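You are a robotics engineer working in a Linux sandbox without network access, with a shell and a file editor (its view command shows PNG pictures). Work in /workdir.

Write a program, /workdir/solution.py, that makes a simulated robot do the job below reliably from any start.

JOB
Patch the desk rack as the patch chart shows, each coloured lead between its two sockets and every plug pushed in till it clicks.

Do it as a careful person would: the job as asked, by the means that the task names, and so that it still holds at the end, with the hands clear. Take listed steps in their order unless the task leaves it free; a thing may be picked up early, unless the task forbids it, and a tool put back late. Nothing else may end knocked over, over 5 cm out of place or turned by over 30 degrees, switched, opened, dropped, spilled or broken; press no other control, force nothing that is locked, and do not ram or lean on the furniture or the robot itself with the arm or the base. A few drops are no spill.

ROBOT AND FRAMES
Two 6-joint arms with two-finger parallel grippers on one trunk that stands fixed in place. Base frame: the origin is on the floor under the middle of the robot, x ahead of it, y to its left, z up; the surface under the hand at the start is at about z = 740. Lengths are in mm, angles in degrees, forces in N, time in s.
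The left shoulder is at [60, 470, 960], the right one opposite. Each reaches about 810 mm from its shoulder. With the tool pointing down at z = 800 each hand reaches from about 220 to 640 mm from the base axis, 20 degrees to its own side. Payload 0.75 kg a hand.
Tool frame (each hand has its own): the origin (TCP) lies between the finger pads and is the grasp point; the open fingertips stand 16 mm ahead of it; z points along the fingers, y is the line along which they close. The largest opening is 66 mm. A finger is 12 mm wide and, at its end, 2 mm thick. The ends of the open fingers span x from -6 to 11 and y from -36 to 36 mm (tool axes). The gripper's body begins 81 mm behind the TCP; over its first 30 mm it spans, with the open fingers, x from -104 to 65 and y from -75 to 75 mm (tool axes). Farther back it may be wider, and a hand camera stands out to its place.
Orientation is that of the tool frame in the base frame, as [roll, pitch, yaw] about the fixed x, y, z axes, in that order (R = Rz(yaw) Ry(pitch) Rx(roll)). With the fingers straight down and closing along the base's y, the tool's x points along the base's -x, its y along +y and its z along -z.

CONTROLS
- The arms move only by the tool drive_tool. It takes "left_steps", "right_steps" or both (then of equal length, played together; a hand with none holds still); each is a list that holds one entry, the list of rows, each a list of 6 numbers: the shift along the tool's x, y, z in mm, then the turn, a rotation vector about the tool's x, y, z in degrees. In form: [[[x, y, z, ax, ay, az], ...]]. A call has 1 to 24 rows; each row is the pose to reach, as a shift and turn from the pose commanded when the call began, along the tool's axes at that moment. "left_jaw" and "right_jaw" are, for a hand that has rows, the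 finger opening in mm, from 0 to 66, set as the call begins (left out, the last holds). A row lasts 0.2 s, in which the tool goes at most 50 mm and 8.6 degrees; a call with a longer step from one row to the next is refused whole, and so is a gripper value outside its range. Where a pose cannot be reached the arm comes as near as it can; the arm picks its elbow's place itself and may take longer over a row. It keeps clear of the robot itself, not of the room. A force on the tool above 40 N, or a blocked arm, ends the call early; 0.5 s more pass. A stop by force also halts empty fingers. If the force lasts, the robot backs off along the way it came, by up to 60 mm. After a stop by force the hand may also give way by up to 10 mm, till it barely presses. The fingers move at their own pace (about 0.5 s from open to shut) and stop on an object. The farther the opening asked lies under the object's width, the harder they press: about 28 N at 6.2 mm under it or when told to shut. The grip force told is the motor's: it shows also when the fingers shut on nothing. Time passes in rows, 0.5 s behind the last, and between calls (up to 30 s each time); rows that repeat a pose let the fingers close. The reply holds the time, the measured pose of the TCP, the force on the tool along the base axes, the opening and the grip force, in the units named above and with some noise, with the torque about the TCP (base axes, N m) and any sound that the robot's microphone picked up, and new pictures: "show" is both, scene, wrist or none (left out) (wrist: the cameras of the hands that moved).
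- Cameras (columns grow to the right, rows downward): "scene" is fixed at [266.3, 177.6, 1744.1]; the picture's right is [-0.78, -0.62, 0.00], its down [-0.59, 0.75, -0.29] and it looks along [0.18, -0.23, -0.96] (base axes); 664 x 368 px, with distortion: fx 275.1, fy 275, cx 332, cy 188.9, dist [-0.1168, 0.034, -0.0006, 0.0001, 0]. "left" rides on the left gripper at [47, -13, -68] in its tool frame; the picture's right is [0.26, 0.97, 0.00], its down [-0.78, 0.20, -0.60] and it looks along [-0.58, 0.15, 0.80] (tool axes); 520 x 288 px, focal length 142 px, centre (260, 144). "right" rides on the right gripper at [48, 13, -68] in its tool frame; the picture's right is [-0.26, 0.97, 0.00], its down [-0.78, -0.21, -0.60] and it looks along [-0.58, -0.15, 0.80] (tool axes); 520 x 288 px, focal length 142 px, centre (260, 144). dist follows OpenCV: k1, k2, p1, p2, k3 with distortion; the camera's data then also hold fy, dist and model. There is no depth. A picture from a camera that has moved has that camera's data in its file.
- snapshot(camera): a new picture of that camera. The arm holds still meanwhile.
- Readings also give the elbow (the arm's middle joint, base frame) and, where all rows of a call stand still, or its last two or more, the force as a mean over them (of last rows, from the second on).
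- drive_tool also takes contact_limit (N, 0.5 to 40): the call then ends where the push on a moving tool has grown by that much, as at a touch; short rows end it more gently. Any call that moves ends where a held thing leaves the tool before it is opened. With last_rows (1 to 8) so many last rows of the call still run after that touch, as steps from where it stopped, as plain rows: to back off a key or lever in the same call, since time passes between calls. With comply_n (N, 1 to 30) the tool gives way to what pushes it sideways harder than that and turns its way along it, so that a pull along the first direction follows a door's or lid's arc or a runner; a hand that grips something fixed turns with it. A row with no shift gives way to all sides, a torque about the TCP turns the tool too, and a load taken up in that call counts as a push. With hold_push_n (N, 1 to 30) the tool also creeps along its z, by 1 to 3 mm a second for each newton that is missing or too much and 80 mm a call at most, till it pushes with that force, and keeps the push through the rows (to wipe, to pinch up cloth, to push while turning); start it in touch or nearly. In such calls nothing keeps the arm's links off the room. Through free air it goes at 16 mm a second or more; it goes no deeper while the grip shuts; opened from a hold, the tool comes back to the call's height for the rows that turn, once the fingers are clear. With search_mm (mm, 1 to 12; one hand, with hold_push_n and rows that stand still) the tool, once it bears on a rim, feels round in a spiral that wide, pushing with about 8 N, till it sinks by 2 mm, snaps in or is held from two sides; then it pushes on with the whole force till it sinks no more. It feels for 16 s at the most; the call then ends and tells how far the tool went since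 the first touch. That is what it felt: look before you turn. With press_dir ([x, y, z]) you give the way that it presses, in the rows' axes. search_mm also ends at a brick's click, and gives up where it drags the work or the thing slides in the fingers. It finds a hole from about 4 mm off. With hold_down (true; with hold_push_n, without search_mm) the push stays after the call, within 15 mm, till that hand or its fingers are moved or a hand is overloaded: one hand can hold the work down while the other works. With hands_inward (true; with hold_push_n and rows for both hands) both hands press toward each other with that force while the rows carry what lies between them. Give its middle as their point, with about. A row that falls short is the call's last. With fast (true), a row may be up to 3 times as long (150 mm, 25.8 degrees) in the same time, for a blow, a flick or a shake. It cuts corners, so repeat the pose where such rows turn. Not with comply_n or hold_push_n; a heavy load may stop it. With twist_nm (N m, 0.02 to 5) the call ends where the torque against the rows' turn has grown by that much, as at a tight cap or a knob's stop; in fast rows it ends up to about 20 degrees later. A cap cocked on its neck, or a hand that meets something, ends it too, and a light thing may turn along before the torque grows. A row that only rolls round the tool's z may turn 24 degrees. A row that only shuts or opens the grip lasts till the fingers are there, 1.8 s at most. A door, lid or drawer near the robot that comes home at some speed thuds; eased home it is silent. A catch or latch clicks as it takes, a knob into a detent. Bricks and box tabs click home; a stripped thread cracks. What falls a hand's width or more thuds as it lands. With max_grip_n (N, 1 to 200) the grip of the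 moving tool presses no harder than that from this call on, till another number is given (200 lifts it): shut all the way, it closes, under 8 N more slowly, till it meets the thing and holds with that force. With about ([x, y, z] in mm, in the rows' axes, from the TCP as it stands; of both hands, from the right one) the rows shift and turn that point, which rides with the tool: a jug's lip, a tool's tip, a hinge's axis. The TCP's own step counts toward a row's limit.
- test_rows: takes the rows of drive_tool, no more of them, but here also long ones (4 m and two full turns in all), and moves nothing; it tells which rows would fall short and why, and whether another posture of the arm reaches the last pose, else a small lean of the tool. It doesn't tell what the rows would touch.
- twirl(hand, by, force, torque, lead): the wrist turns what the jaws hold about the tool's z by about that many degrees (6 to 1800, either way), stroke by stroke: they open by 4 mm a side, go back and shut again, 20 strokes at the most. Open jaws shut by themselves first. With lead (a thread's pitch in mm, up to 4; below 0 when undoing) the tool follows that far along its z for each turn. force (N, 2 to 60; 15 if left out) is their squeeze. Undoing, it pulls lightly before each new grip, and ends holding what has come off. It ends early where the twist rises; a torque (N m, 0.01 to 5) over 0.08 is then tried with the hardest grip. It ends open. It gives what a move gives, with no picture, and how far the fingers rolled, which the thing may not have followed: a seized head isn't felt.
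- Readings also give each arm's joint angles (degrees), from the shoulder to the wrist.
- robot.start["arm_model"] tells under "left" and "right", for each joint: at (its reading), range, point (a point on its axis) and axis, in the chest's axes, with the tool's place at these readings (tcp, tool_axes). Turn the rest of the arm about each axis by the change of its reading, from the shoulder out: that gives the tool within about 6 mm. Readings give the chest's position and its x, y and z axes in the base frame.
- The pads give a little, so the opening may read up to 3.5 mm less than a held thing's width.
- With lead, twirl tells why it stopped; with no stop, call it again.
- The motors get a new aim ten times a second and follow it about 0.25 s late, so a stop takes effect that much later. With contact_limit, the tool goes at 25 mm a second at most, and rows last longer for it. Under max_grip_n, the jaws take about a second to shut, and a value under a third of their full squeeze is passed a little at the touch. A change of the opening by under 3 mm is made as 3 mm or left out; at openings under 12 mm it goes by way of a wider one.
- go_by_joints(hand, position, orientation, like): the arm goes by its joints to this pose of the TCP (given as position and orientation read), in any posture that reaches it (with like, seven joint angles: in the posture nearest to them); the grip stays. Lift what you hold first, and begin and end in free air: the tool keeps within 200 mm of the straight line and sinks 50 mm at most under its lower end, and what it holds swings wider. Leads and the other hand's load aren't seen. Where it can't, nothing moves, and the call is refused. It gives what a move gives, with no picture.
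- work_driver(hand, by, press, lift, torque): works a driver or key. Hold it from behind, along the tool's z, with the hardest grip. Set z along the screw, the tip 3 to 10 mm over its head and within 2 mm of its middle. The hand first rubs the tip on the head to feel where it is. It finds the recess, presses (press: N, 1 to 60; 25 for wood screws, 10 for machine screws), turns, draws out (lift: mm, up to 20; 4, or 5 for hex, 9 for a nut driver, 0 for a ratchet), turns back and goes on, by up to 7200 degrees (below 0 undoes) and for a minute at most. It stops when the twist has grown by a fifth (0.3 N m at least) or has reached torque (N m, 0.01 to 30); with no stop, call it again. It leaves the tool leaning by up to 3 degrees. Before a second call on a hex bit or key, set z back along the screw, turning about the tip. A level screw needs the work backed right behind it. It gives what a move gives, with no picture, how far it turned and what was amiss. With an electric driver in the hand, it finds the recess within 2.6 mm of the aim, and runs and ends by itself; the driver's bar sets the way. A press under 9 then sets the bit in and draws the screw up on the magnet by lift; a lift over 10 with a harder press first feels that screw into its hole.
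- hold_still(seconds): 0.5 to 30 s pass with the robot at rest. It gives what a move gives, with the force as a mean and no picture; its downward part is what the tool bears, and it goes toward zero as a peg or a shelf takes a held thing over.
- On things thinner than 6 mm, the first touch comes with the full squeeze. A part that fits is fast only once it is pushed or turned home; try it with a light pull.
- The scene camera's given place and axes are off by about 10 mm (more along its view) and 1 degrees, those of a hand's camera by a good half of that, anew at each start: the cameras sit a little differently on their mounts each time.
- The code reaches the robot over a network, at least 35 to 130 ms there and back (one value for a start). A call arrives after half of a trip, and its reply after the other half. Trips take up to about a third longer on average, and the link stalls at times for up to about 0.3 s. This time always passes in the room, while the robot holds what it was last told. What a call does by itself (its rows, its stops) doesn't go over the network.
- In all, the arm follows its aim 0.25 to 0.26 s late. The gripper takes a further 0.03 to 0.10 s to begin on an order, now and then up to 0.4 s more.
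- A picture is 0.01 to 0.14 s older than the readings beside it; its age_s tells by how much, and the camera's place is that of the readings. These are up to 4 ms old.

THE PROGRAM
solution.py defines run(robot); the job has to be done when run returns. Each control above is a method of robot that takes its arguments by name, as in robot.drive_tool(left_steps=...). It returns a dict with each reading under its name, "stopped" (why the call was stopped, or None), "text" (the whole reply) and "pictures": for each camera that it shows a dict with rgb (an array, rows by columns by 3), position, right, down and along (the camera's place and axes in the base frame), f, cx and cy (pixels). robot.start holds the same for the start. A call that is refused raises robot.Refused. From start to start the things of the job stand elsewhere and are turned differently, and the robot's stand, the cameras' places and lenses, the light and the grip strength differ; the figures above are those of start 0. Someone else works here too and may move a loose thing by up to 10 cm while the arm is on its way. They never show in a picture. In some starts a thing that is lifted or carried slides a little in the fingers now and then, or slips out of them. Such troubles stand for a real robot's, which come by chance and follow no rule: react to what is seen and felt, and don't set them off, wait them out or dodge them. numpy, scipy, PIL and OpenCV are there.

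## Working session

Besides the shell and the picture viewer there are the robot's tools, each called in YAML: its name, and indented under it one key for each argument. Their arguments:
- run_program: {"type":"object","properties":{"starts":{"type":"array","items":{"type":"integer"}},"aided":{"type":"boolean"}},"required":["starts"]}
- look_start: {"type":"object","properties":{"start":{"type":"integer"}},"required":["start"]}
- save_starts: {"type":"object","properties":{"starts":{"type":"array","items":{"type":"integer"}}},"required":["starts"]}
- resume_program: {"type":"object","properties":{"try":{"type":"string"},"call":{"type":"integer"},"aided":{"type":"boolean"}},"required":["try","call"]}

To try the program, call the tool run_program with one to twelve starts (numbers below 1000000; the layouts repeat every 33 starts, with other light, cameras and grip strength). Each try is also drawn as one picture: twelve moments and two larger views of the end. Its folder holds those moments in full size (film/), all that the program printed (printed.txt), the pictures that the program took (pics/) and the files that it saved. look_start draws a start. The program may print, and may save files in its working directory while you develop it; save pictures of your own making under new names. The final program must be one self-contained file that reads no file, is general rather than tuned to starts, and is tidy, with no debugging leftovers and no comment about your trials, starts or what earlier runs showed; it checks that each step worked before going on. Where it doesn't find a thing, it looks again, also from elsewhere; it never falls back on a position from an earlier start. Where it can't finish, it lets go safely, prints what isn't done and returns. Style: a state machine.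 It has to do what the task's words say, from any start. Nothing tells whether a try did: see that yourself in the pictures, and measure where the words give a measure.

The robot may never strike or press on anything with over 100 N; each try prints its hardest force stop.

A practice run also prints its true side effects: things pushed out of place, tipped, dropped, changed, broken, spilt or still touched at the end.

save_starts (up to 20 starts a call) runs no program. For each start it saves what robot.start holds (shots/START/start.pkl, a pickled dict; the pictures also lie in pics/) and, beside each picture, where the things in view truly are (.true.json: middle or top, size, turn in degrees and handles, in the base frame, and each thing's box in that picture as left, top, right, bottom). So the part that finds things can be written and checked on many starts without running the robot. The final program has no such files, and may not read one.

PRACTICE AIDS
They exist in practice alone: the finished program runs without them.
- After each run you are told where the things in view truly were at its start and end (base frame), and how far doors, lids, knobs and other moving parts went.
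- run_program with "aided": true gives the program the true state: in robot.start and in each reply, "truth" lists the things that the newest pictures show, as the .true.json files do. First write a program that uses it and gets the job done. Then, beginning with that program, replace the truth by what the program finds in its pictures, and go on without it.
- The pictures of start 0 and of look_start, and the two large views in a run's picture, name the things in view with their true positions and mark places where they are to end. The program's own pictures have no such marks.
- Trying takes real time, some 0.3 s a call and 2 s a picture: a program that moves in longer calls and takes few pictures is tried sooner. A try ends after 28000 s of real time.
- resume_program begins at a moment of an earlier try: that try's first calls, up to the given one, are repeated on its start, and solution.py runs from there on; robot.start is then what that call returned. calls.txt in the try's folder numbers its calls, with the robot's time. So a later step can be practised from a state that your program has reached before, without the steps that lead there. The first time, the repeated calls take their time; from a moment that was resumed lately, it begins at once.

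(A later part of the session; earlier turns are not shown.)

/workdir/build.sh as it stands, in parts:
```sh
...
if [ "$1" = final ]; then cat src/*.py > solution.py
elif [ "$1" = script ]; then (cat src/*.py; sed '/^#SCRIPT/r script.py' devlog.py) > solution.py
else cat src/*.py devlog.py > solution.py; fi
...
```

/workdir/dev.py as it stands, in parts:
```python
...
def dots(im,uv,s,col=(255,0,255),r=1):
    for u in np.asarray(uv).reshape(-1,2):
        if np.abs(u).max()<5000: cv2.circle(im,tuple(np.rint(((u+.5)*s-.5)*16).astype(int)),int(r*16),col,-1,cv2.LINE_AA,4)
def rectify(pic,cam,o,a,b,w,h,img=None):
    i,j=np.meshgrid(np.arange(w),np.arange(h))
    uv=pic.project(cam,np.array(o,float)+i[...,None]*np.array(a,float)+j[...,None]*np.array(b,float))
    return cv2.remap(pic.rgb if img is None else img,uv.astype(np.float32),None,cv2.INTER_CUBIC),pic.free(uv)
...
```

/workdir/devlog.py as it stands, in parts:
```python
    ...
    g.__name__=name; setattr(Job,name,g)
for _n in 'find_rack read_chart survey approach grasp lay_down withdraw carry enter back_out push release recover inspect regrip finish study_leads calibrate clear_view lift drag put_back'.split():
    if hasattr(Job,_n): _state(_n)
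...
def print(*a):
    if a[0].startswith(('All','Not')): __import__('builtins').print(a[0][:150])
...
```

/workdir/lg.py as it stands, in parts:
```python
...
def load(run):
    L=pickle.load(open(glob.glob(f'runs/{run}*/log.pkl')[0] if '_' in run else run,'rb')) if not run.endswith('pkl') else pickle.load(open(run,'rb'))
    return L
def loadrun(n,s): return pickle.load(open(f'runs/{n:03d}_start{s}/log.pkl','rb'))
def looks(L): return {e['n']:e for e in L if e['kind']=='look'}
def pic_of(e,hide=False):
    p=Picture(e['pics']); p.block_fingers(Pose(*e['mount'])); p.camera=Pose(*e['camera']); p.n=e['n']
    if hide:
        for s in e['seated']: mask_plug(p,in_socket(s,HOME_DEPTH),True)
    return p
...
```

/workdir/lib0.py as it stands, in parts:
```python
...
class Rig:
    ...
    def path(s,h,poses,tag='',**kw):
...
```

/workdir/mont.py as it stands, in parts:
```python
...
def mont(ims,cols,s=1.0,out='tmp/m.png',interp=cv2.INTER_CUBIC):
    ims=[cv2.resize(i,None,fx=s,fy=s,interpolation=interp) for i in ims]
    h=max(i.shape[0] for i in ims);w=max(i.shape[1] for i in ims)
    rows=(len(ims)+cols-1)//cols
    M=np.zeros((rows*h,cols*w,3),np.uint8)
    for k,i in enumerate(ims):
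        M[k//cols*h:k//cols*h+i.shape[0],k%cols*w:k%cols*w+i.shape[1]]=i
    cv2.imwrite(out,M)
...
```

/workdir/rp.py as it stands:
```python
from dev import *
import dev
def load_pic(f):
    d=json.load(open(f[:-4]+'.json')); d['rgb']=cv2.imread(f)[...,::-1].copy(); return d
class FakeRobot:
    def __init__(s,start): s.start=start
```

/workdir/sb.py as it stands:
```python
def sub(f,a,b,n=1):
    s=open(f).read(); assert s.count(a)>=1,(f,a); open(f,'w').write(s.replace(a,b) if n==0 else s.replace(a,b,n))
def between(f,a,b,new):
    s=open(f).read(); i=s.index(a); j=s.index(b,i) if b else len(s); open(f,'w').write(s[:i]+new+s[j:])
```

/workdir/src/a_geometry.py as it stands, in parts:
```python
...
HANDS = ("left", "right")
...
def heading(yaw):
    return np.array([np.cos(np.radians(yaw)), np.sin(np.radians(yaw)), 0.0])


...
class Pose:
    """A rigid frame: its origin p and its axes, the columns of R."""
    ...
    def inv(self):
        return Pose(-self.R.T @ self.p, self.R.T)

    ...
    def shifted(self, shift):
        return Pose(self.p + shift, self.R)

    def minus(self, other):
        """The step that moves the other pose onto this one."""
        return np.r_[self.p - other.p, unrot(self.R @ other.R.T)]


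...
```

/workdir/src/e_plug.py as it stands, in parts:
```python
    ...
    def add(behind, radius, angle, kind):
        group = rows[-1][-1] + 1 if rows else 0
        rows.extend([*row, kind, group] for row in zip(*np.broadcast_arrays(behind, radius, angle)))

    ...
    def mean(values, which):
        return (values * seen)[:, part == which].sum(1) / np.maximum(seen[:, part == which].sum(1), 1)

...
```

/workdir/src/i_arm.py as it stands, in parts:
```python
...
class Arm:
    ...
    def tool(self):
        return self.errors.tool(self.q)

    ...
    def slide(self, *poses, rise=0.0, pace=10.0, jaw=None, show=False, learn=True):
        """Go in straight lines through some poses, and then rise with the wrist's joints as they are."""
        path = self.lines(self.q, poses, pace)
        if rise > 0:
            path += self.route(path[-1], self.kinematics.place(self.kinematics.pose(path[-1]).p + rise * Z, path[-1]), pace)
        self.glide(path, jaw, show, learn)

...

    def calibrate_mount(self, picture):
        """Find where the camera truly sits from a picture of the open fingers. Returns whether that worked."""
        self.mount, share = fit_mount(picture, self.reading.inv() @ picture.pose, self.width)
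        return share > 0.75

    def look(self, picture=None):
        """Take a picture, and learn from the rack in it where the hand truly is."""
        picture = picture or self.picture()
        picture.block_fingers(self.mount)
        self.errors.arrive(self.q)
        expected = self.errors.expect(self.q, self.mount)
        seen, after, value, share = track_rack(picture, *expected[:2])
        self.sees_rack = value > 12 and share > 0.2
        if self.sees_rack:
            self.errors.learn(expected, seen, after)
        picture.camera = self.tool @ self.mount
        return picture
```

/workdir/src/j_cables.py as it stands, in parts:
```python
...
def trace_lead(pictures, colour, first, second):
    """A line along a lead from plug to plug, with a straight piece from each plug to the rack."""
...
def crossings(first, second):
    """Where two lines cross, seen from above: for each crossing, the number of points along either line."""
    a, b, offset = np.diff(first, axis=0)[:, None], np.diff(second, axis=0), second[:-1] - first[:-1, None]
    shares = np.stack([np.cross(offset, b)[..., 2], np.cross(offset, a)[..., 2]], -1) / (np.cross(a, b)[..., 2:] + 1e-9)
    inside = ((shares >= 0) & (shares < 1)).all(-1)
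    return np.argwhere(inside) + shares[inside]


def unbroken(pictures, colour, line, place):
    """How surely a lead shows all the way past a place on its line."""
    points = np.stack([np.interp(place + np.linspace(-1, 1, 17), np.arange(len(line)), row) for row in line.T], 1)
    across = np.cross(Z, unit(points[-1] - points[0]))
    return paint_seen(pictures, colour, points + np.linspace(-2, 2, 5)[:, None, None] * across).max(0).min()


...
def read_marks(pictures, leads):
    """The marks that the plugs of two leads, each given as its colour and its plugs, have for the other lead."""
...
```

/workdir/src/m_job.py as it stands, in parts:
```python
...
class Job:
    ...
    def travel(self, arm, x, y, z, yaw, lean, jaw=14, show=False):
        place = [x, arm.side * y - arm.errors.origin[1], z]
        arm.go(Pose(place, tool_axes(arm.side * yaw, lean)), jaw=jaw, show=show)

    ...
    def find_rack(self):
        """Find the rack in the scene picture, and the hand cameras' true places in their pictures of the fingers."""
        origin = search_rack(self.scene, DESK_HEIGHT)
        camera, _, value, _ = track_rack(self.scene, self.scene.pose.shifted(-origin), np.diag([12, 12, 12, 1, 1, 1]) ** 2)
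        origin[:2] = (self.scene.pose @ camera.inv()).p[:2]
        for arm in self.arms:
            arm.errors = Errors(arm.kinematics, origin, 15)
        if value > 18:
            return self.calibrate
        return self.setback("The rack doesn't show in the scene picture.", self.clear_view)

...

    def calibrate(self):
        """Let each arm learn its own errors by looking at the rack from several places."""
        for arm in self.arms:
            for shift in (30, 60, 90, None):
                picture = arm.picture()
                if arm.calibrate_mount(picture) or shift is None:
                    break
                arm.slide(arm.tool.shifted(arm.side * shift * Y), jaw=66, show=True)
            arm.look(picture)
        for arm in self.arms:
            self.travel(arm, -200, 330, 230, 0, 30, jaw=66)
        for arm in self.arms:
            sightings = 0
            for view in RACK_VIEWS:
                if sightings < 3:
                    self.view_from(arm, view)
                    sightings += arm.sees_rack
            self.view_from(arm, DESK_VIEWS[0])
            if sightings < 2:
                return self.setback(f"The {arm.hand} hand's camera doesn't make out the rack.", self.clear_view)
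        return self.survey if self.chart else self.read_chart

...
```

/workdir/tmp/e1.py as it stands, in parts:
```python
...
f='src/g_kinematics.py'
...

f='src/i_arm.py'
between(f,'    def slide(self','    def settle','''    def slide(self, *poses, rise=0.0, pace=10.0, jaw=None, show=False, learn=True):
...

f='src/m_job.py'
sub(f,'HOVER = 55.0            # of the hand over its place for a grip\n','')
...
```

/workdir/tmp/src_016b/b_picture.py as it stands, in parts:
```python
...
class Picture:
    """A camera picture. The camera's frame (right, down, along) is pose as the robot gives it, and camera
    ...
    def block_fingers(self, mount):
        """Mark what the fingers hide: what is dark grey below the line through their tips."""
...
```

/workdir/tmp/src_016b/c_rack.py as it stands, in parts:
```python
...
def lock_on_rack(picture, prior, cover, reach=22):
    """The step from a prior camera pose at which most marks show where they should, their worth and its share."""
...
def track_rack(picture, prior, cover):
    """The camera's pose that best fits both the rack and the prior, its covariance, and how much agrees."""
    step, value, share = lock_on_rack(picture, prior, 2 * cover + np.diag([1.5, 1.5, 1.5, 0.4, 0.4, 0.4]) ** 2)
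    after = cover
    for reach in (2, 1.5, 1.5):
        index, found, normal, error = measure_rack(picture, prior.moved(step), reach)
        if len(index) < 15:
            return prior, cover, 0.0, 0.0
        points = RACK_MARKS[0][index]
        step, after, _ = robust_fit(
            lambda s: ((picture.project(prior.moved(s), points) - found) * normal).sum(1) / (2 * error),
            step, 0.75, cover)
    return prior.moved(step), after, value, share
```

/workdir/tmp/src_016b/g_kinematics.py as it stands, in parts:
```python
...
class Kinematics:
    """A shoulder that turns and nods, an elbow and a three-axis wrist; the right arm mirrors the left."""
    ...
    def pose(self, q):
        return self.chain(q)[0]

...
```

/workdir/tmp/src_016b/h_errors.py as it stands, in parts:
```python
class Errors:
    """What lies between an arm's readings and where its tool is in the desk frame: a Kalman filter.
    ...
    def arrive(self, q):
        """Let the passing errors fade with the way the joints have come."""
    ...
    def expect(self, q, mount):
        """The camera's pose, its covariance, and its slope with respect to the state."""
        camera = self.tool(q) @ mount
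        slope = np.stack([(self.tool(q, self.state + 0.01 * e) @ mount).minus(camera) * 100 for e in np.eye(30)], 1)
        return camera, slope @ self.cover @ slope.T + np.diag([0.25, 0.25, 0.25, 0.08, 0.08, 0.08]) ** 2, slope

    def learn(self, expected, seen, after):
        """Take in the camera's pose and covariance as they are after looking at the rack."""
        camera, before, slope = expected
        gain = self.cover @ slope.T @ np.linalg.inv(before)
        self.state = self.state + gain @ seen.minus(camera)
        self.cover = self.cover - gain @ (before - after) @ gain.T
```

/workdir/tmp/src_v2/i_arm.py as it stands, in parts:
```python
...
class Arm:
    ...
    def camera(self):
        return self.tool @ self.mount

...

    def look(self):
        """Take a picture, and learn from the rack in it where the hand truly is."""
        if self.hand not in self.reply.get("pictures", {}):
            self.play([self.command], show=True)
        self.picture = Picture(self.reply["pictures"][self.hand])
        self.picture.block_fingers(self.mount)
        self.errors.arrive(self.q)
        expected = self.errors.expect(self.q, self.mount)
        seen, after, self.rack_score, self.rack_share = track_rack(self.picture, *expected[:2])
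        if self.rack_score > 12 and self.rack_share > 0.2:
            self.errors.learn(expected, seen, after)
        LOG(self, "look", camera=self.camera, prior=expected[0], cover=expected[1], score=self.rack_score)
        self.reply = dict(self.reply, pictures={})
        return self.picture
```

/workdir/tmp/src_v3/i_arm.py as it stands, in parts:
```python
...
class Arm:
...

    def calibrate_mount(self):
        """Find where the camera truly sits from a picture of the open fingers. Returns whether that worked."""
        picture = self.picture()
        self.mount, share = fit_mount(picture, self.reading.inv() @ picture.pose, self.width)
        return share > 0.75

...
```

```bash
cd /workdir && cat dev.py | head -30; sed -n 1,40p src/g_kinematics.py; cat > tmp/a.py <<'E'
import sys; sys.path.insert(0,'.')
from lg import *
import os
seen=set()
for d in sorted(glob.glob('runs/01[789]_*')+glob.glob('runs/021*'))[::-1]:
    s=int(d.split('start')[1])
    if s in seen or not os.path.exists(d+'/log.pkl'): continue
    seen.add(s)
    L=pickle.load(open(d+'/log.pkl','rb')); K=looks(L)
    st=pickle.load(open(f'shots/{s%33}/start.pkl','rb'))
    out=[]
    for h in HANDS:
        E=[e for n,e in K.items() if e['h']==h and e['state']=='calibrate']
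        er=Errors(Kinematics(st,h),E[0]['origin'],15)
        mount=Pose(*E[0]['mount'])
        for e in E[1:5]:
            p=Picture(e['pics']); p.block_fingers(mount)
            er.arrive(e['q']); ex=er.expect(e['q'],mount)
            sn,after,v,sh=track_rack(p,*ex[:2])
            if v>12 and sh>.2: er.learn(ex,sn,after)
            dd=(er.tool(e['q'])@mount).minus(Pose(*e['camera']))
            out.append('%s%d/%.2f(%.1f)'%(h[0],v,sh,np.linalg.norm(dd[:3])))
    print(s,' '.join(out),flush=True)
E
python tmp/a.py
```

```text
import glob,pickle,time,json,sys
for _f in sorted(glob.glob('/workdir/src/*.py')): exec(compile(open(_f).read(),_f,'exec'))
from mont import mont
np.set_printoptions(suppress=True,precision=2,linewidth=170)
def bgr(pic,s=1):
    return cv2.resize(np.clip(pic.rgb[...,::-1],0,255).astype(np.uint8),None,fx=s,fy=s,interpolation=cv2.INTER_CUBIC)
def dots(im,uv,s,col=(255,0,255),r=1):
    for u in np.asarray(uv).reshape(-1,2):
        if np.abs(u).max()<5000: cv2.circle(im,tuple(np.rint(((u+.5)*s-.5)*16).astype(int)),int(r*16),col,-1,cv2.LINE_AA,4)
def rectify(pic,cam,o,a,b,w,h,img=None):
    i,j=np.meshgrid(np.arange(w),np.arange(h))
    uv=pic.project(cam,np.array(o,float)+i[...,None]*np.array(a,float)+j[...,None]*np.array(b,float))
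    return cv2.remap(pic.rgb if img is None else img,uv.astype(np.float32),None,cv2.INTER_CUBIC),pic.free(uv)
def read_pose(rep,h): return Pose(rep[h+'_position'],Rotation.from_euler('xyz',rep[h+'_orientation'],degrees=True).as_matrix())
COLS=('yellow','red','white','blue','green')
def truth(s):
    T=json.load(open(glob.glob(f'shots/{s}/pics/*scene*.true.json')[0]))['things']
    return [(t['name'].split()[0],Pose(np.array(t['centre'])+41*heading(t['yaw']+90),rot((t['yaw']+90)*Z))) for t in T if t['name'].endswith('plug')]
def yaw_of(p): return np.degrees(np.arctan2(p.R[1,0],p.R[0,0]))
def scatter(x,y,c=None,title='',w=250,h=250):
    im=np.full((h,w,3),255,np.uint8); x=np.array(x);y=np.array(y); x0,x1,y0,y1=x.min(),x.max(),y.min(),y.max()
    f=lambda a,b:(int(10+(a-x0)/(x1-x0+1e-9)*(w-20)),int(h-10-(b-y0)/(y1-y0+1e-9)*(h-45)))
    cv2.line(im,f(0,y0),f(0,y1),(200,200,200));cv2.line(im,f(x0,0),f(x1,0),(200,200,200))
    for k in range(len(x)): cv2.circle(im,f(x[k],y[k]),2,{'r':(0,0,255),'g':(0,160,0),'b':(255,0,0)}[c[k] if c is not None else 'b'],-1)
    cv2.putText(im,title,(2,11),0,.4,0);cv2.putText(im,f'x {x0:.2f}..{x1:.2f} y {y0:.2f}..{y1:.2f}',(2,25),0,.4,0);cv2.rectangle(im,(0,0),(w-1,h-1),0);return im


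# ---------------------------------------------------------------- the arms' kinematics

JOINTS = [0, 1, 3, 4, 5, 6]
HOPELESS = 100.0        # the cost of what can't be done
GRIPPER_REAR = np.array([(-104, -25, -96), (-104, 25, -96), (-20, -75, -96), (-20, 75, -96)])
FLANGE = np.array([[0.0, 0, 1], [0, 1, 0], [-1, 0, 0]])


def tool_axes(yaw=0.0, lean=30.0, roll=0.0):
    """Fingers down and leaning forward along the heading, the camera on top, rolled about the heading."""
    return rot(yaw * Z) @ rot(roll * X) @ rot(-lean * Y) @ np.diag([1.0, -1, -1])


class Kinematics:
    """A shoulder that turns and nods, an elbow and a three-axis wrist; the right arm mirrors the left."""

    def __init__(self, start, hand):
        model = start["arm_model"][hand]
        chest = Pose(start["chest position"], np.array(start["chest axes"]).T)
        shoulder, elbow, wrist, tcp = chest([model["point"][1], model["point"][3], model["point"][5], model["tcp"]])
        self.side = 1.0 if hand == "left" else -1.0
        self.mirror = np.diag([1.0, self.side, 1.0])
        self.shoulder = shoulder
        self.upper, self.fore, self.palm = np.linalg.norm([elbow - shoulder, wrist - elbow, tcp - wrist], axis=1)
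        self.crook = np.degrees(np.arccos((elbow - shoulder)[2] / self.upper)) - model["at"][1]
        self.low, self.high = np.array(model["range"])[JOINTS].T

    def chain(self, q):
        """The tool's pose, and each joint's axis and a point on it."""
        turn = rot(-q[0] * Z)
        elbow = self.upper * turn @ rot((q[1] + self.crook) * Y) @ Z
        fore = turn @ rot((q[1] + q[2] - 90) * Y)
        wrist = elbow + self.fore * fore[:, 0]
        twist = fore @ rot(-q[3] * X)
        palm = twist @ rot(q[4] * Y)
        tool = self.mirror @ palm @ rot(-q[5] * X) @ FLANGE @ self.mirror
        axes = self.side * np.array([-Z, turn[:, 1], turn[:, 1], -fore[:, 0], twist[:, 1], -palm[:, 0]]) @ self.mirror
        points = np.array([0 * Z, 0 * Z, elbow, wrist, wrist, wrist]) @ self.mirror + self.shoulder
49 l49/0.24(0.7) l62/0.27(0.0) l65/0.36(0.0) l56/0.31(0.2) r59/0.31(1.2) r80/0.34(0.1) r83/0.46(0.0) r64/0.36(0.5)
44 l47/0.20(58.9) l71/0.32(49.0) l75/0.42(49.5) l57/0.31(52.2) r50/0.27(0.1) r64/0.30(0.0) r81/0.33(0.0) r80/0.48(0.0)
7 l64/0.32(4.0) l75/0.33(0.6) l84/0.45(0.7) l83/0.39(3.8) r53/0.31(1.2) r81/0.34(0.5) r96/0.51(0.2) r72/0.40(0.5)
5 l63/0.31(1.2) l77/0.33(0.3) l77/0.43(0.3) l69/0.37(1.6) r56/0.24(1.1) r71/0.31(0.1) r80/0.44(0.1) r63/0.35(0.2)
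31 l42/0.23(0.9) l55/0.23(0.2) l63/0.34(0.1) l49/0.26(0.2) r78/0.38(1.8) r101/0.43(0.1) r94/0.53(0.1) r72/0.39(0.2)
29 l46/0.24(0.7) l65/0.28(0.6) l73/0.38(0.4) l50/0.28(1.2) r71/0.36(1.1) r95/0.41(0.1) r97/0.53(0.1) r87/0.46(0.2)
28 l46/0.23(7.4) l64/0.27(0.3) l66/0.37(0.9) l54/0.29(3.5) r64/0.35(0.9) r85/0.37(0.2) r89/0.48(0.2) r71/0.39(0.6)
26 l56/0.30(0.8) l72/0.31(0.5) l82/0.44(0.3) l67/0.36(1.1) r73/0.36(1.2) r96/0.41(0.2) r92/0.52(0.1) r72/0.43(0.2)
25 l50/0.25(0.9) l57/0.25(0.9) l70/0.38(0.5) l59/0.29(0.4) r52/0.28(1.4) r75/0.31(0.3) r78/0.46(0.2) r61/0.36(0.9)
23 l47/0.27(0.6) l67/0.28(0.1) l74/0.41(0.1) l58/0.32(0.2) r62/0.34(1.1) r75/0.34(0.1) r86/0.46(0.1) r76/0.39(0.2)
19 l61/0.31(0.8) l86/0.38(0.3) l81/0.46(0.3) l64/0.37(1.2) r54/0.29(0.5) r79/0.33(0.0) r75/0.45(0.0) r60/0.35(0.3)
14 l54/0.30(0.7) l72/0.31(0.1) l85/0.44(0.0) l67/0.35(0.2) r55/0.27(0.2) r66/0.28(0.1) r70/0.40(0.1) r47/0.29(0.2)
13 l60/0.31(0.8) l79/0.35(0.3) l77/0.42(0.1) l61/0.36(1.2) r64/0.32(0.6) r81/0.33(0.0) r73/0.47(0.0) r59/0.37(0.2)
0 l46/0.26(0.7) l66/0.28(0.1) l75/0.39(0.1) l60/0.32(0.1) r70/0.33(1.1) r93/0.40(0.1) r93/0.53(0.1) r65/0.39(0.8)
8 l57/0.28(0.9) l76/0.33(0.4) l76/0.42(0.2) l62/0.36(0.7) r43/0.23(4.4) r56/0.23(1.1) r66/0.35(0.2) r52/0.28(1.3)
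6 l55/0.30(0.7) l82/0.35(0.0) l83/0.44(0.0) l68/0.36(0.2) r57/0.29(1.9) r70/0.31(0.5) r78/0.43(0.2) r62/0.35(0.7)
4 l47/0.24(4.7) l72/0.30(0.4) l71/0.38(0.7) l63/0.33(1.0) r49/0.26(1.8) r53/0.23(0.1) r66/0.34(0.1) r52/0.26(0.7)
30 l61/0.31(0.7) l89/0.37(0.1) l83/0.44(0.0) l80/0.42(0.4) r70/0.34(1.6) r98/0.42(0.3) r94/0.52(0.1) r79/0.43(0.3)
27 l54/0.34(0.7) l87/0.37(0.1) l98/0.50(0.1) l78/0.41(0.2) r61/0.32(0.7) r83/0.36(0.1) r87/0.48(0.1) r70/0.40(0.5)
24 l28/0.15(59.0) l32/0.14(61.5) l40/0.26(64.9) l34/0.20(61.5) r27/0.14(61.0) r21/0.09(58.5) r27/0.14(59.0) r25/0.12(55.9)
22 l58/0.25(0.9) l82/0.34(0.1) l77/0.46(0.1) l63/0.37(0.4) r74/0.34(0.8) r91/0.39(0.1) r87/0.48(0.1) r73/0.42(0.2)
15 l43/0.27(1.0) l65/0.28(0.2) l69/0.41(0.1) l56/0.35(0.3) r50/0.27(0.0) r59/0.28(0.0) r68/0.39(0.0) r51/0.30(0.0)
1 l54/0.27(0.8) l65/0.29(0.1) l71/0.38(0.0) l60/0.31(0.4) r62/0.34(0.6) r91/0.38(0.1) r84/0.48(0.0) r63/0.37(0.2)
32 l56/0.28(0.9) l75/0.33(0.1) l73/0.42(0.1) l54/0.32(0.2) r59/0.32(1.6) r93/0.39(0.5) r81/0.47(0.4) r78/0.44(1.2)
3 l45/0.24(0.4) l73/0.31(0.2) l76/0.46(0.0) l57/0.35(0.1) r61/0.26(2.8) r65/0.31(0.4) r74/0.46(0.1) r57/0.34(0.6)
17 l59/0.31(1.3) l87/0.37(0.0) l84/0.47(0.0) l75/0.42(0.3) r81/0.36(0.3) r96/0.42(0.1) r87/0.54(0.0) r73/0.45(0.2)
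11 l58/0.24(55.7) l79/0.36(54.0) l86/0.48(54.9) l70/0.34(60.1) r50/0.26(0.0) r64/0.30(0.1) r83/0.34(0.0) r79/0.50(0.0)
```

```bash
cd /workdir && cat > tmp/a.py <<'E'
import sys; sys.path.insert(0,'.')
from lg import *
import os
seen=set()
for d in sorted(glob.glob('runs/01[789]_*')+glob.glob('runs/021*'))[::-1]:
    s=int(d.split('start')[1])
    if s in seen or not os.path.exists(d+'/log.pkl'): continue
    seen.add(s)
    L=pickle.load(open(d+'/log.pkl','rb')); K=looks(L)
    out=[]
    for h in HANDS:
        E=[e for n,e in K.items() if e['h']==h]
        out.append('%s %s'%(h[0],np.round(E[-1]['ekf'][[0,1,2,5,6,7,8,9,10,11]],1)))
    print(s,np.round(E[0]['origin']),' '.join(out),flush=True)
E
python tmp/a.py | cut -c1-200
```

```text
49 [550.   3. 740.] l [-6.2 12.5  2.8 -0.   0.7  0.1 -0.2 -2.5 -0.2 -2. ] r [-3.8 10.3  1.3 -0.  -0.9 -0.1 -0.1  3.   0.5 -0.2]
44 [552.  -7. 740.] l [ 9.1 -2.7  2.5 -0.1  2.1  0.1  0.1 -6.7  3.7  4.8] r [-0.4  3.2  3.   0.   0.3 -0.   0.3 -0.6  0.  -0.6]
7 [553.  35. 740.] l [-7.1 -6.4  6.6  0.  -0.5  0.8 -0.2  1.7 -2.5 -3. ] r [-2.7 -4.1  1.1 -0.  -0.3 -0.1  0.1  0.6 -0.7 -0.9]
5 [527. -19. 740.] l [-29.  -10.    2.8   0.   -0.1  -0.1   0.   -0.1  -0.7  -0.8] r [-21.1  -5.8   1.6   0.    0.8  -0.1  -0.3  -2.8   2.1   1.6]
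31 [535. -31. 740.] l [-17.1 -17.1   2.1   0.   -0.6   0.   -0.    2.3   0.9   3.2] r [-20.9 -19.3  -1.1   0.    0.5  -0.2  -0.3  -1.5   0.1  -1.7]
29 [554. -14. 740.] l [-2.1 -8.   1.6 -0.   0.9 -0.1 -0.4 -4.  -0.2  2.5] r [ 6.4 -4.3  0.5 -0.  -0.  -0.4  0.3  0.1  1.7  2.2]
28 [574.   0. 740.] l [19.3  8.4  3.  -0.   0.7  0.3 -0.5 -2.4  0.7 -2.5] r [16.5  8.9  2.4 -0.  -0.6  0.  -0.1  1.7 -0.8  2.5]
26 [561.  -9. 740.] l [10.3  0.9  4.   0.  -0.5 -0.2  0.4  1.4  0.5  0.4] r [ 7.7 -0.1  0.1  0.   0.  -0.6  0.   0.3  0.4  0. ]
25 [545.  44. 740.] l [-1.6  4.4  3.2 -0.   0.1  0.1  0.  -0.3  1.8 -0.4] r [-4.7  4.2  0.8 -0.  -0.4 -0.2 -0.1  1.1  1.3 -1.4]
23 [564. -63. 740.] l [ 9.  -0.3  3.   0.  -0.3  0.4 -0.   1.3 -0.2 -0.2] r [ 3.9 -4.   2.8 -0.  -0.4 -0.3  0.3  1.3 -2.2 -2. ]
19 [567.  43. 740.] l [ 2.2  1.6  1.  -0.   0.2  0.  -0.2 -0.9 -2.5  0.4] r [13.   0.3  0.1 -0.  -0.8 -0.4 -0.2  2.6  0.8 -0.1]
14 [559. -20. 740.] l [-0.1 -8.4  1.6  0.  -0.3  0.2 -0.3  1.  -0.9  2.7] r [  4.6 -11.    2.   -0.   -0.4  -0.1  -0.1   1.5   0.    0.2]
13 [575.   5. 740.] l [23.8 16.9 -0.2  0.  -0.7 -0.7 -0.2  1.7  1.5 -1.2] r [16.2 14.7 -0.4 -0.  -0.1 -0.3 -0.1  0.8 -0.9 -0.8]
0 [561. -44. 740.] l [ 9.9 21.3  1.9  0.  -0.8  0.1 -0.3  3.5  1.4 -1.3] r [ 7.6 16.4  1.2  0.   0.4 -0.4  0.2 -1.  -0.   0.5]
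8 [532.  23. 740.] l [-20.4 -19.5   3.6  -0.    0.5   0.4   0.1  -2.3   0.1  -0.7] r [-17.8 -19.    4.9  -0.   -0.8   0.3  -0.4   2.3   1.2  -1.5]
6 [562. -10. 740.] l [-1.7  3.6  2.2  0.  -0.5  0.6 -0.5  1.8 -2.   0.1] r [ 7.   2.6  3.7  0.   0.6  0.2 -0.5 -2.1 -0.2  1.4]
4 [546. -15. 740.] l [-7.1  1.2  4.5  0.1 -1.7  0.  -0.1  5.6 -0.1  1.5] r [-12.9  -8.3   4.7  -0.   -1.1   0.1   0.    3.5  -1.5  -2.6]
30 [485. -21. 740.] l [-18.3 -10.3   0.    0.   -0.8  -0.5  -0.1   2.3   0.8  -0.3] r [-13.5  -9.7   0.5   0.    0.3  -0.7   0.4  -1.3   1.3   2.5]
27 [570. -26. 740.] l [ 25.  -14.7   2.1   0.   -0.4   0.1  -0.1   1.4   3.   -2.9] r [ 11.3 -20.8   2.1  -0.   -0.9  -0.3   0.3   3.3  -1.5   1.9]
24 [558.  -3. 740.] l [ -9.2 -45.6   3.6  -0.    0.7   0.1  -0.1  -2.7  -3.4  -0.8] r [  3.3 -47.6   2.7  -0.   -0.9  -0.5   0.3   3.3  -0.6   2.5]
22 [553.   2. 740.] l [-5.5 12.3  1.2 -0.   0.5  0.3 -0.4 -1.8 -0.2  4.7] r [-7.6 13.8  2.2  0.   0.5 -0.5  0.8 -1.5 -3.   0.8]
15 [ 511. -125.  740.] l [ 16.  -11.2   1.2   0.   -0.6  -0.3   0.3   2.5   2.9  -2. ] r [ 14.4 -13.8   4.1   0.    0.4   0.    0.   -0.9   2.3   3.2]
1 [546.  49. 740.] l [-6.1 11.5  2.7  0.  -0.9  0.  -0.2  2.4  0.9  1.6] r [-5.3  9.9  0.3  0.   0.1 -0.2 -0.2 -0.3  1.3 -3. ]
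32 [561.  37. 740.] l [ 5.6 -2.8  2.5  0.  -0.1  0.4 -0.3  0.4  0.3 -1.6] r [ 6.9 -0.4  8.4 -0.  -1.   0.8  0.5  2.1 -0.9 -0.5]
3 [ 517. -108.  740.] l [-32.1   4.1   2.5   0.   -0.1  -0.    0.3   1.1   0.9  -3.4] r [-37.    1.3   5.4   0.    0.7   0.1   0.6  -1.   -1.2   4. ]
17 [508. -55. 740.] l [-1.1  3.5  1.1 -0.   0.4  0.2 -0.2 -1.6 -0.9  1. ] r [ 4.   4.5  1.9  0.   0.8 -0.1  0.3 -1.5 -0.7 -0.1]
11 [534.  -4. 740.] l [-8.5  1.3  2.7 -0.1  1.9  0.3  0.2 -6.6  3.3  4.9] r [-16.9   6.1   4.7   0.    0.4   0.3   0.3  -0.6   0.1  -0.4]
```

```bash
cd /workdir && cat sb.py && grep -n "def moved" -A6 src/a_geometry.py && python - <<'E'
from sb import *
sub('src/c_rack.py','''    """The camera's pose that best fits both the rack and the prior, its covariance, and how much agrees."""
    step, value, share = lock_on_rack(picture, prior, 2 * cover + np.diag([1.5, 1.5, 1.5, 0.4, 0.4, 0.4]) ** 2)
    after = cover
''','''    """The camera's pose that best fits both the rack and the prior, its covariance, and how much agrees.

    A rough prior is searched from several places, since the rack looks much alike one socket farther on."""
    wide = 2 * cover + np.diag([1.5, 1.5, 1.5, 0.4, 0.4, 0.4]) ** 2
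    shifts = np.array(list(product((0, -35, 35), (0, -25, 25, -50, 50), [0])))[:None if cover[1, 1] > 15 ** 2 else 1]
    (step, value, share), shift = max(((lock_on_rack(picture, prior.shifted(shift), wide), shift) for shift in shifts),
                                      key=lambda entry: entry[0][1])
    step, after = step + np.r_[shift, 0, 0, 0], cover
''')
E
cat > tmp/a.py <<'E'
import sys; sys.path.insert(0,'.')
from lg import *
import os
seen=set(); rng=np.random.default_rng(int(sys.argv[1]))
for d in sorted(glob.glob('runs/01[789]_*')+glob.glob('runs/021*'))[::-1]:
    s=int(d.split('start')[1])
    if s in seen or not os.path.exists(d+'/log.pkl'): continue
    seen.add(s)
    if len(seen)%2!=int(sys.argv[1])%2: continue
    L=pickle.load(open(d+'/log.pkl','rb')); K=looks(L)
    st=pickle.load(open(f'shots/{s%33}/start.pkl','rb'))
    out=[]; t=time.time()
    for h in HANDS:
      E=[e for n,e in K.items() if e['h']==h and e['state']=='calibrate']
      last=[e for n,e in K.items() if e['h']==h][-1]
      for rep in range(2):
        a=rng.uniform(0,360)
        er=Errors(Kinematics(st,h),E[0]['origin']-last['ekf'][:3]*[1,1,0]+55*heading(a) if rep else E[0]['origin'],20)
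        mount=Pose(*E[0]['mount']); o=''
        for e in E[1:3]:
            p=Picture(e['pics']); p.block_fingers(mount)
            er.arrive(e['q']); ex=er.expect(e['q'],mount)
            sn,after,v,sh=track_rack(p,*ex[:2])
            if v>12 and sh>.2: er.learn(ex,sn,after)
            dd=(er.tool(e['q'])@mount).minus(Pose(*e['camera']))
            o+='%d/%.2f(%.0f) '%(v,sh,np.linalg.norm(dd[:3]))
        out.append(h[0]+o)
    print(s,'|'.join(out),round(time.time()-t),flush=True)
E
export OMP_NUM_THREADS=1; python tmp/a.py 0 > tmp/o0 & python tmp/a.py 1 > tmp/o1; wait; cat tmp/o0 tmp/o1
```

```text
def sub(f,a,b,n=1):
    s=open(f).read(); assert s.count(a)>=1,(f,a); open(f,'w').write(s.replace(a,b) if n==0 else s.replace(a,b,n))
def between(f,a,b,new):
    s=open(f).read(); i=s.index(a); j=s.index(b,i) if b else len(s); open(f,'w').write(s[:i]+new+s[j:])
59:    def moved(self, step):
60-        """Shifted by step[:3] and turned about its origin by step[3:]."""
61-        return Pose(self.p + step[:3], rot(step[3:]) @ self.R)
62-
63-    def shifted(self, shift):
64-        return Pose(self.p + shift, self.R)
65-
44 l52/0.23(51) 71/0.32(48) |l51/0.22(59) 69/0.32(49) |r55/0.27(0) 64/0.30(0) |r54/0.26(1) 65/0.31(1)  4
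5 l64/0.31(1) 75/0.32(0) |l63/0.31(2) 74/0.31(0) |r61/0.25(1) 72/0.31(0) |r61/0.29(1) 72/0.31(0)  4
29 l52/0.26(1) 64/0.28(1) |l48/0.25(0) 65/0.28(1) |r73/0.36(1) 94/0.40(0) |r72/0.37(1) 95/0.41(0)  4
26 l56/0.31(1) 73/0.31(1) |l57/0.31(1) 73/0.31(0) |r73/0.33(1) 98/0.41(0) |r72/0.35(1) 96/0.40(0)  4
23 l50/0.27(1) 64/0.27(0) |l52/0.26(1) 66/0.28(0) |r64/0.34(1) 74/0.33(0) |r66/0.33(1) 77/0.34(0)  4
14 l60/0.32(1) 73/0.32(0) |l60/0.31(1) 71/0.31(0) |r56/0.27(0) 64/0.27(0) |r57/0.27(0) 64/0.27(0)  4
0 l48/0.28(0) 66/0.28(0) |l48/0.27(0) 67/0.28(0) |r74/0.36(1) 92/0.40(0) |r72/0.36(1) 89/0.39(0)  4
6 l60/0.28(1) 81/0.34(0) |l58/0.29(1) 79/0.34(0) |r61/0.31(2) 71/0.31(0) |r60/0.29(2) 75/0.32(0)  4
30 l64/0.32(1) 89/0.37(0) |l64/0.30(1) 90/0.38(0) |r73/0.34(2) 101/0.43(0) |r70/0.35(2) 99/0.43(0)  4
24 l50/0.28(1) 69/0.30(0) |l52/0.28(2) 67/0.29(0) |r47/0.24(1) 51/0.22(0) |r44/0.23(1) 53/0.22(0)  4
15 l43/0.26(0) 65/0.28(0) |l46/0.26(1) 66/0.28(0) |r51/0.27(0) 58/0.28(0) |r51/0.26(0) 59/0.28(0)  4
32 l57/0.29(1) 75/0.33(0) |l57/0.28(1) 75/0.32(0) |r66/0.34(1) 95/0.40(0) |r70/0.35(1) 93/0.39(0)  4
17 l65/0.32(1) 87/0.37(0) |l58/0.30(1) 87/0.37(0) |r85/0.37(0) 97/0.43(0) |r88/0.39(0) 104/0.46(0)  5
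49 l50/0.24(1) 62/0.27(0) |l50/0.24(0) 62/0.26(0) |r63/0.34(1) 79/0.34(0) |r64/0.34(1) 77/0.33(0)  4
7 l69/0.34(4) 73/0.32(1) |l67/0.33(4) 75/0.33(1) |r65/0.34(1) 84/0.36(0) |r64/0.34(1) 79/0.33(0)  4
31 l42/0.23(1) 56/0.24(0) |l39/0.22(1) 54/0.23(0) |r75/0.37(2) 105/0.45(0) |r75/0.37(2) 101/0.44(0)  4
28 l49/0.24(7) 64/0.27(0) |l45/0.22(3) 63/0.26(0) |r66/0.35(1) 88/0.38(0) |r65/0.34(1) 86/0.37(0)  4
25 l49/0.25(1) 57/0.25(1) |l50/0.25(1) 57/0.25(1) |r55/0.29(1) 72/0.30(0) |r55/0.28(1) 72/0.30(0)  4
19 l67/0.31(1) 85/0.37(0) |l63/0.31(1) 84/0.37(0) |r58/0.30(0) 80/0.33(0) |r55/0.30(0) 79/0.33(0)  4
13 l63/0.31(1) 78/0.34(0) |l62/0.31(1) 78/0.33(0) |r66/0.31(1) 83/0.34(0) |r63/0.31(1) 84/0.34(0)  4
8 l58/0.27(1) 73/0.31(0) |l58/0.28(1) 74/0.32(0) |r44/0.23(4) 55/0.23(1) |r40/0.22(5) 54/0.23(1)  4
4 l49/0.27(2) 75/0.31(0) |l44/0.23(5) 75/0.31(1) |r48/0.26(2) 52/0.22(0) |r45/0.26(2) 52/0.22(0)  4
27 l59/0.33(1) 89/0.37(0) |l65/0.36(2) 91/0.38(0) |r61/0.32(1) 86/0.37(0) |r63/0.33(1) 87/0.37(0)  4
22 l63/0.27(1) 81/0.34(0) |l58/0.25(1) 82/0.34(0) |r75/0.37(1) 89/0.38(0) |r71/0.33(1) 90/0.38(0)  4
1 l53/0.27(1) 65/0.29(0) |l53/0.27(1) 64/0.29(0) |r65/0.31(1) 92/0.38(0) |r64/0.32(1) 86/0.37(0)  5
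3 l47/0.25(1) 71/0.30(0) |l47/0.27(1) 68/0.29(0) |r70/0.31(1) 68/0.32(0) |r71/0.34(1) 67/0.32(0)  5
11 l64/0.27(56) 80/0.36(54) |l59/0.25(55) 77/0.35(54) |r56/0.27(2) 66/0.31(1) |r56/0.26(4) 66/0.31(2)  5
```

```bash
cd /workdir && python - <<'E'
from sb import *
f='src/m_job.py'
sub(f,'''        """Find the rack in the scene picture, and the hand cameras' true places in their pictures of the fingers."""''','''        """Find the rack in the scene picture."""''')
sub(f,"Errors(arm.kinematics, origin, 15)","Errors(arm.kinematics, origin, 20)")
sub(f,'''        if value > 18:
            return self.calibrate
''','''        if value > 18:
            return self.calibrate if all(arm.mount for arm in self.arms) else self.find_cameras
''')
between(f,'''    def calibrate(self):''','''        for arm in self.arms:
            self.travel(arm, -200, 330''','''    def find_cameras(self):
        """Find where the hand cameras truly sit from their pictures of the open fingers."""
        for arm in self.arms:
            for shift in (30, 60, 90, None):
                if arm.calibrate_mount() or shift is None:
                    break
                arm.slide(arm.tool.shifted(arm.side * shift * Y), jaw=66, show=True)
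        return self.calibrate

    def calibrate(self):
        """Let each arm learn its own errors by looking at the rack from several places."""
''')
f='src/i_arm.py'
sub(f,'''    def calibrate_mount(self, picture):
        """Find where the camera truly sits from a picture of the open fingers. Returns whether that worked."""
''','''    def calibrate_mount(self):
        """Find where the camera truly sits from a picture of the open fingers. Returns whether that worked."""
        picture = self.picture()
''')
sub(f,'''    def look(self, picture=None):''','''    def look(self):''')
sub(f,'''        picture = picture or self.picture()
''','''        picture = self.picture()
''')
sub('devlog.py',"calibrate clear_view","calibrate find_cameras clear_view")
E
cat sv.py; sed -n 14,30p runs/020_start49/dev.txt | cut -c1-200; sed -n 14,30p runs/021_start49/dev.txt| cut -c1-200; ls runs/020_start49/pics | head -50 | tr '\n' ' '
```

```text
"""study mosaics: sv.py starts"""
from lg import *
def study(L):
    return [pic_of(e) for e in L if e['kind']=='look' and e['state']=='study']
def loose_of(L):
    e=[e for e in L if e['kind']=='loose'][0]
    return [(c,Pose(*p)) for c,p in e['loose']], e['views']
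def mosaic(P,y1,y0,s=1.5,x1=0,x0=-320):
    w=int((y1-y0)*s); h=int((x1-x0)*s); best=np.full((h,w),1e9); out=np.zeros((h,w,3),np.float32)
    for p in P:
        im,free=rectify(p,p.camera,[x1,y1,3],[0,-1/s,0],[-1/s,0,0],w,h)
        d=np.abs(y1-np.arange(w)/s-p.camera.p[1])[None]+1000*(~free)
        out[d<best]=im[d<best]; best=np.minimum(best,d)
    return np.clip(out[...,::-1],0,255).astype(np.uint8).copy()
if __name__=='__main__':
    ims=[]
    for s in eval('['+sys.argv[1]+']'):
        L=loadrun(17,s); P=study(L)
        ims.append(label(mosaic(P,450,-450,1.5),s))
    mont(ims,1)
  look 10 right True (66, 0.37)
41.2 READ_CHART 
  chart [-0.77  2.58 -6.01 -0.03 -1.37 -0.1 ] 0.82
  dots 11 -RRYYBWG-????
  chart [ 1.34 -3.44 -4.93  0.03 -1.1   0.47] 0.98
  dots 13 ????YBWG-BWG-
57.8 STUDY_LEADS 
  loose [15, 16] r(-67,170,-23) r(-79,129,-17) y(-78,338,36) y(-43,281,32) b(-113,-161,-28) b(-63,-120,-27) w(-81,22,22) w(-137,76,29) g(-44,-293,16) g(-29,-345,14)
  marks red yellow [[0, 0], [1, 1]]
  marks yellow blue [[0, 0], [1, 1]]
  marks yellow white [[0, 0], [1, 1]]
  marks blue white [[0, 0], [1, 1]]
93.6 SURVEY 
  loose [25, 26] r(-66,171,-21) r(-78,129,-16) y(-42,280,31) y(-77,338,36) b(-112,-161,-29) b(-62,-119,-26) w(-81,21,21) w(-137,76,30) g(-30,-343,16) g(-44,-293,16)
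  plan [] 20.3 y306~416 y252~366 r191>1 r144>2 w1~-55 w49>6 y252>3 y306>4 b-135>9 b-95>5 w1>10 g-309>11 g-358>7
99.5 APPROACH left yellow->3 cost 0.21 obs 0.00 behind 42 spot 416 at [-77.06 338.  ] yaw 36
  see 27 (49, 0.67) yellow like 0.97 77 tip [-77.99 338.7   10.37] ax [36.79  5.35] inhand [21.4  -0.64 73.87] [-1.02 18.29] w 65.7
  look 10 right True (65, 0.36)
41.3 READ_CHART 
  chart [-2.32  2.01 -9.35 -0.09 -2.26 -0.22] 0.87
  dots 11 -RRYYBWG-????
  chart [ 1.13 -3.54 -4.87  0.03 -1.11  0.42] 0.97
  dots 13 ????YBWG-BWG-
57.7 STUDY_LEADS 
  loose [15, 16] r(-67,169,-23) r(-80,129,-17) y(-43,281,32) y(-78,337,36) b(-113,-162,-29) b(-63,-120,-28) w(-137,76,29) w(-81,21,22) g(-30,-345,15) g(-44,-293,17)
  marks red yellow [[0, -2], [1, -1]]
  marks yellow blue [[0, 0], [1, 1]]
  marks yellow white [[0, 0], [1, 1]]
  marks blue white [[0, 0], [1, 1]]
92.6 SURVEY 
  loose [25, 26] r(-67,168,-24) r(-80,128,-18) y(-78,338,36) y(-42,281,31) b(-62,-119,-27) b(-112,-161,-28) w(-137,76,29) w(-80,21,22) g(-30,-343,17) g(-44,-293,17)
  plan [ry=3] -15.4 y306~365 r191>1 y306~416 y252~366 r145>2 w1~-55 w49>6 y252>3 y306>4 b-135>9 b-94>5 w1>10 g-308>11 g-359>7
98.1 APPROACH left yellow->3 cost 0.03 obs 0.00 behind 42 spot 365 at [-78.   337.98] yaw 36
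  see 27 (52, 0.67) yellow like 0.97 78 tip [-77.71 338.64   7.98] ax [36.48  2.54] inhand [12.85 -2.45 80.01] [-0.52 27.54] w 66.0
000_left.json 000_left.png 000_right.json 000_right.png 000_scene.json 000_scene.png 007_left.json 007_left.png 009_left.json 009_left.png 010_left.json 010_left.png 012_left.json 012_left.png 013_right.json 013_right.png 015_right.json 015_right.png 016_right.json 016_right.png 018_right.json 018_right.png 019_left.json 019_left.png 021_left.json 021_left.png 022_right.json 022_right.png 024_right.json 024_right.png 025_left.json 025_left.png 027_right.json 027_right.png 028_left.json 028_left.png 030_left.json 030_left.png 031_left.json 031_left.png 032_left.json 032_left.png 035_right.json 035_right.png 037_right.json 037_right.png 038_right.json 038_right.png 039_right.json 039_right.png 
```

```bash
cd /workdir && cat > rm1.py <<'E'
"""read_marks debugging: rm1.py RUN START colour colour"""
from lg import *
from sv import mosaic
def setup(run,s):
    L=loadrun(run,s); K=looks(L)
    P=[pic_of(e) for e in K.values() if e['state']=='study_leads']
    e=[e for e in L if e['kind']=='loose'][0]
    loose=[(c,Pose(*p)) for c,p in e['loose']]
    return [p for p in P if p.n not in e['views']],[p for p in P if p.n in e['views']],loose
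def pair_of(P,D,loose,pair):
    leads=[(c,*[p for cc,p in loose if cc==c]) for c in pair]
    loops=[(a(-200*X)+b(-200*X))/2 for _,a,b in leads]
    return sorted(P,key=lambda p:abs(p.camera(70*Z)[1]-np.mean(loops,0)[1]))+D,leads,loops
if __name__=='__main__':
    P,D,loose=setup(int(sys.argv[1]),int(sys.argv[2]))
    pics,leads,loops=pair_of(P,D,loose,sys.argv[3:5]); yc=np.mean(loops,0)[1]
    ims=[]
    for flip in (0,1):
        ll=[leads[0],(leads[1][0],*leads[1][:0:-1])] if flip else leads
        lines=[trace_lead(pics,*l) for l in ll]; pl=crossings(*lines)
        print(pl,[(round(unbroken(pics,ll[0][0],lines[0],s),2),round(unbroken(pics,ll[1][0],lines[1],t),2)) for s,t in pl],read_marks(pics,ll))
        print([p.n for p in pics])
        S=2.4
        im,fr=rectify(pics[flip],pics[flip].camera,[0,yc+170,3],[0,-1/S,0],[-1/S,0,0],int(340*S),int(320*S))
        im=np.clip(im[...,::-1],0,255).astype(np.uint8).copy()
        for l in lines: dots(im,np.c_[(yc+170-l[:,1])*S,-l[:,0]*S],1,r=1.5)
        ims.append(im)
    mont(ims,2)
E
python rm1.py 21 49 red yellow
```

```text
[[ 2.38  8.4 ]
 [14.8  35.66]] [(np.float64(1.0), np.float64(0.0)), (np.float64(0.0), np.float64(1.0))] [[0, -2], [1, -1]]
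[18, 19, 17, 20, 24, 23, 22, 21, 15, 16]
[[ 2.38 40.6 ]
 [14.8  13.34]] [(np.float64(1.0), np.float64(0.0)), (np.float64(0.0), np.float64(1.0))] [[0, 2], [1, -1]]
[18, 19, 17, 20, 24, 23, 22, 21, 15, 16]
```

View /workdir/tmp/m.png

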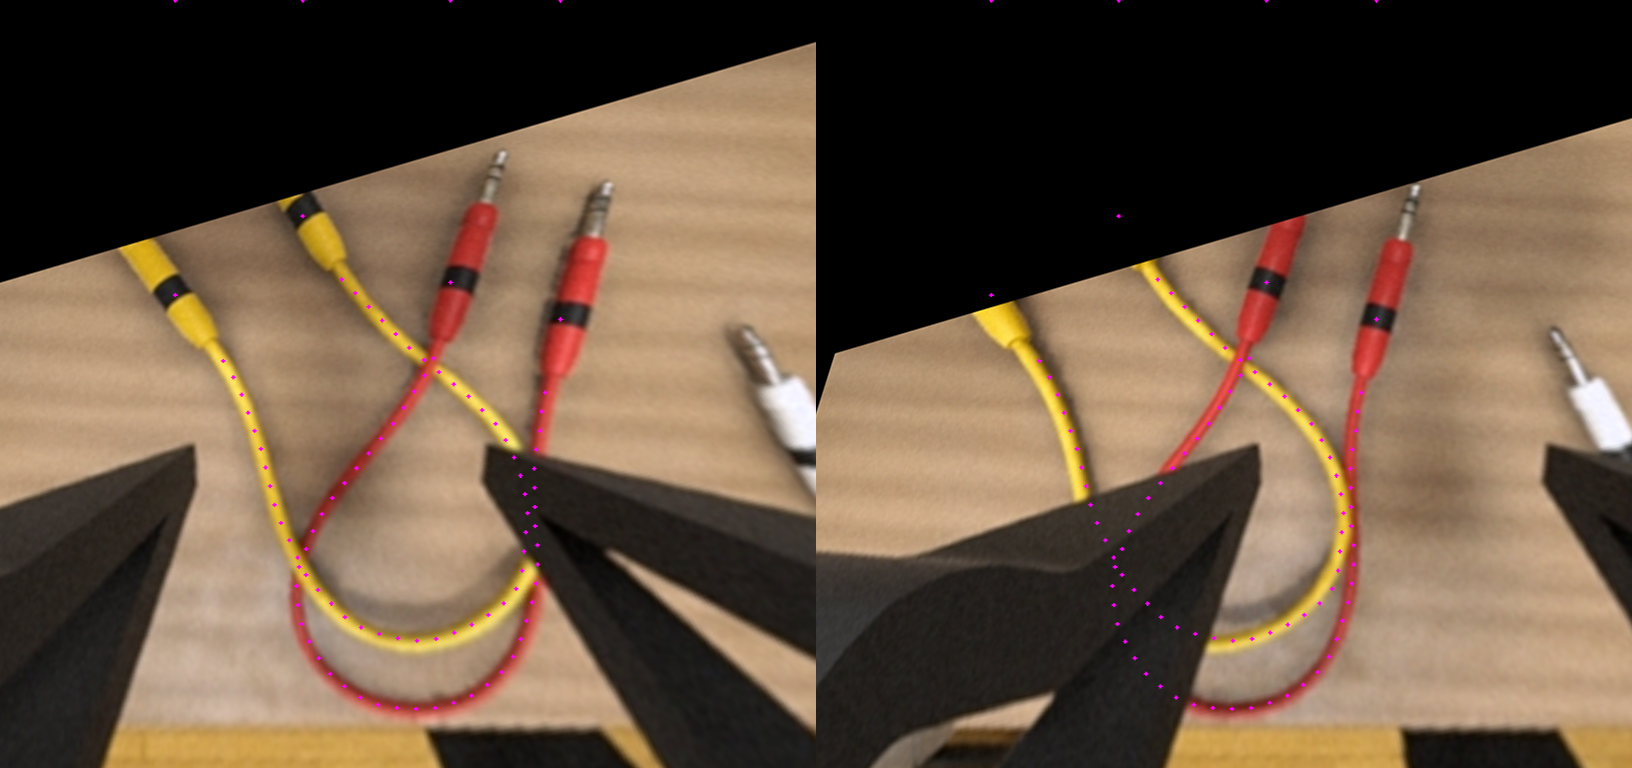

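```bash
cd /workdir && cat > tmp/a.py <<'E'
import sys; sys.path.insert(0,'.')
from rm1 import *
P,D,loose=setup(21,49)
fs=sorted(glob.glob('runs/020_start49/pics/0[2-4]*.png'))
Q=[Picture(load_pic(f)) for f in fs]
L=loadrun(21,49); K=looks(L)
def swap(p):
    k=min(range(len(Q)),key=lambda k:np.linalg.norm(Q[k].pose.p-p.pose.p)+0.01*k); q=Picture(load_pic(fs[k]))
    q.block_fingers(Pose(*K[p.n]['mount'])); q.camera=p.camera@p.pose.inv()@q.pose; q.n=p.n; print(p.n,fs[k],np.round(q.pose.minus(p.pose),1))
    return q
P=[swap(p) for p in P]; D=[swap(p) for p in D]
pics,leads,loops=pair_of(P,D,loose,['red','yellow']); yc=np.mean(loops,0)[1]
ims=[]
for flip in (0,1):
    pp=pics if not flip else [pics[1],pics[0]]+pics[2:]
    ll=leads
    lines=[trace_lead(pp,*l) for l in ll]; pl=crossings(*lines)
    print(pl,[(round(unbroken(pp,ll[0][0],lines[0],s),2),round(unbroken(pp,ll[1][0],lines[1],t),2)) for s,t in pl],read_marks(pp,ll))
    S=2.4
    im,fr=rectify(pics[flip],pics[flip].camera,[0,yc+170,3],[0,-1/S,0],[-1/S,0,0],int(340*S),int(320*S))
    im=np.clip(im[...,::-1],0,255).astype(np.uint8).copy()
    for l in lines: dots(im,np.c_[(yc+170-l[:,1])*S,-l[:,0]*S],1,r=1.5)
    ims.append(im)
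print([round(p.camera(70*Z)[1]) for p in pics],yc)
mont(ims,2)
E
python tmp/a.py
```

```text
17 runs/020_start49/pics/028_left.png [-0.8 -0.6 -0.9 -0.2  0.   0. ]
18 runs/020_start49/pics/030_left.png [ 0.  -0.4 -0.1 -0.3 -0.1 -0. ]
19 runs/020_start49/pics/031_left.png [0.4 1.1 0.5 0.1 0.2 0. ]
20 runs/020_start49/pics/032_left.png [ 0.2 -0.8 -0.3  0.1  0.1  0. ]
21 runs/020_start49/pics/035_right.png [-0.9  1.  -0.5  0.   0.1  0.4]
22 runs/020_start49/pics/037_right.png [-0.7 -0.9 -0.1 -0.2 -0.3 -0.3]
23 runs/020_start49/pics/038_right.png [ 0.6  1.8  0.4  0.1 -0.3  0.3]
24 runs/020_start49/pics/039_right.png [ 0.9 -1.1  1.   0.1 -0.1 -0.3]
15 runs/020_start49/pics/021_left.png [-1.   0.1  0.9 -0.1  0.1  0.3]
16 runs/020_start49/pics/024_right.png [ 0.4  0.3 -0.4  0.4  0.  -0.2]
[[ 2.54  7.77]
 [14.98 35.26]] [(np.float64(1.0), np.float64(0.0)), (np.float64(0.0), np.float64(1.0))] [[0, -2], [1, -1]]
[[ 2.44  7.83]
 [14.81 35.28]] [(np.float64(1.0), np.float64(0.0)), (np.float64(0.0), np.float64(1.0))] [[0, -2], [1, -1]]
[249, 148, 349, 49, -58, -158, -259, -356, 279, -288] 208.14304929370428
```

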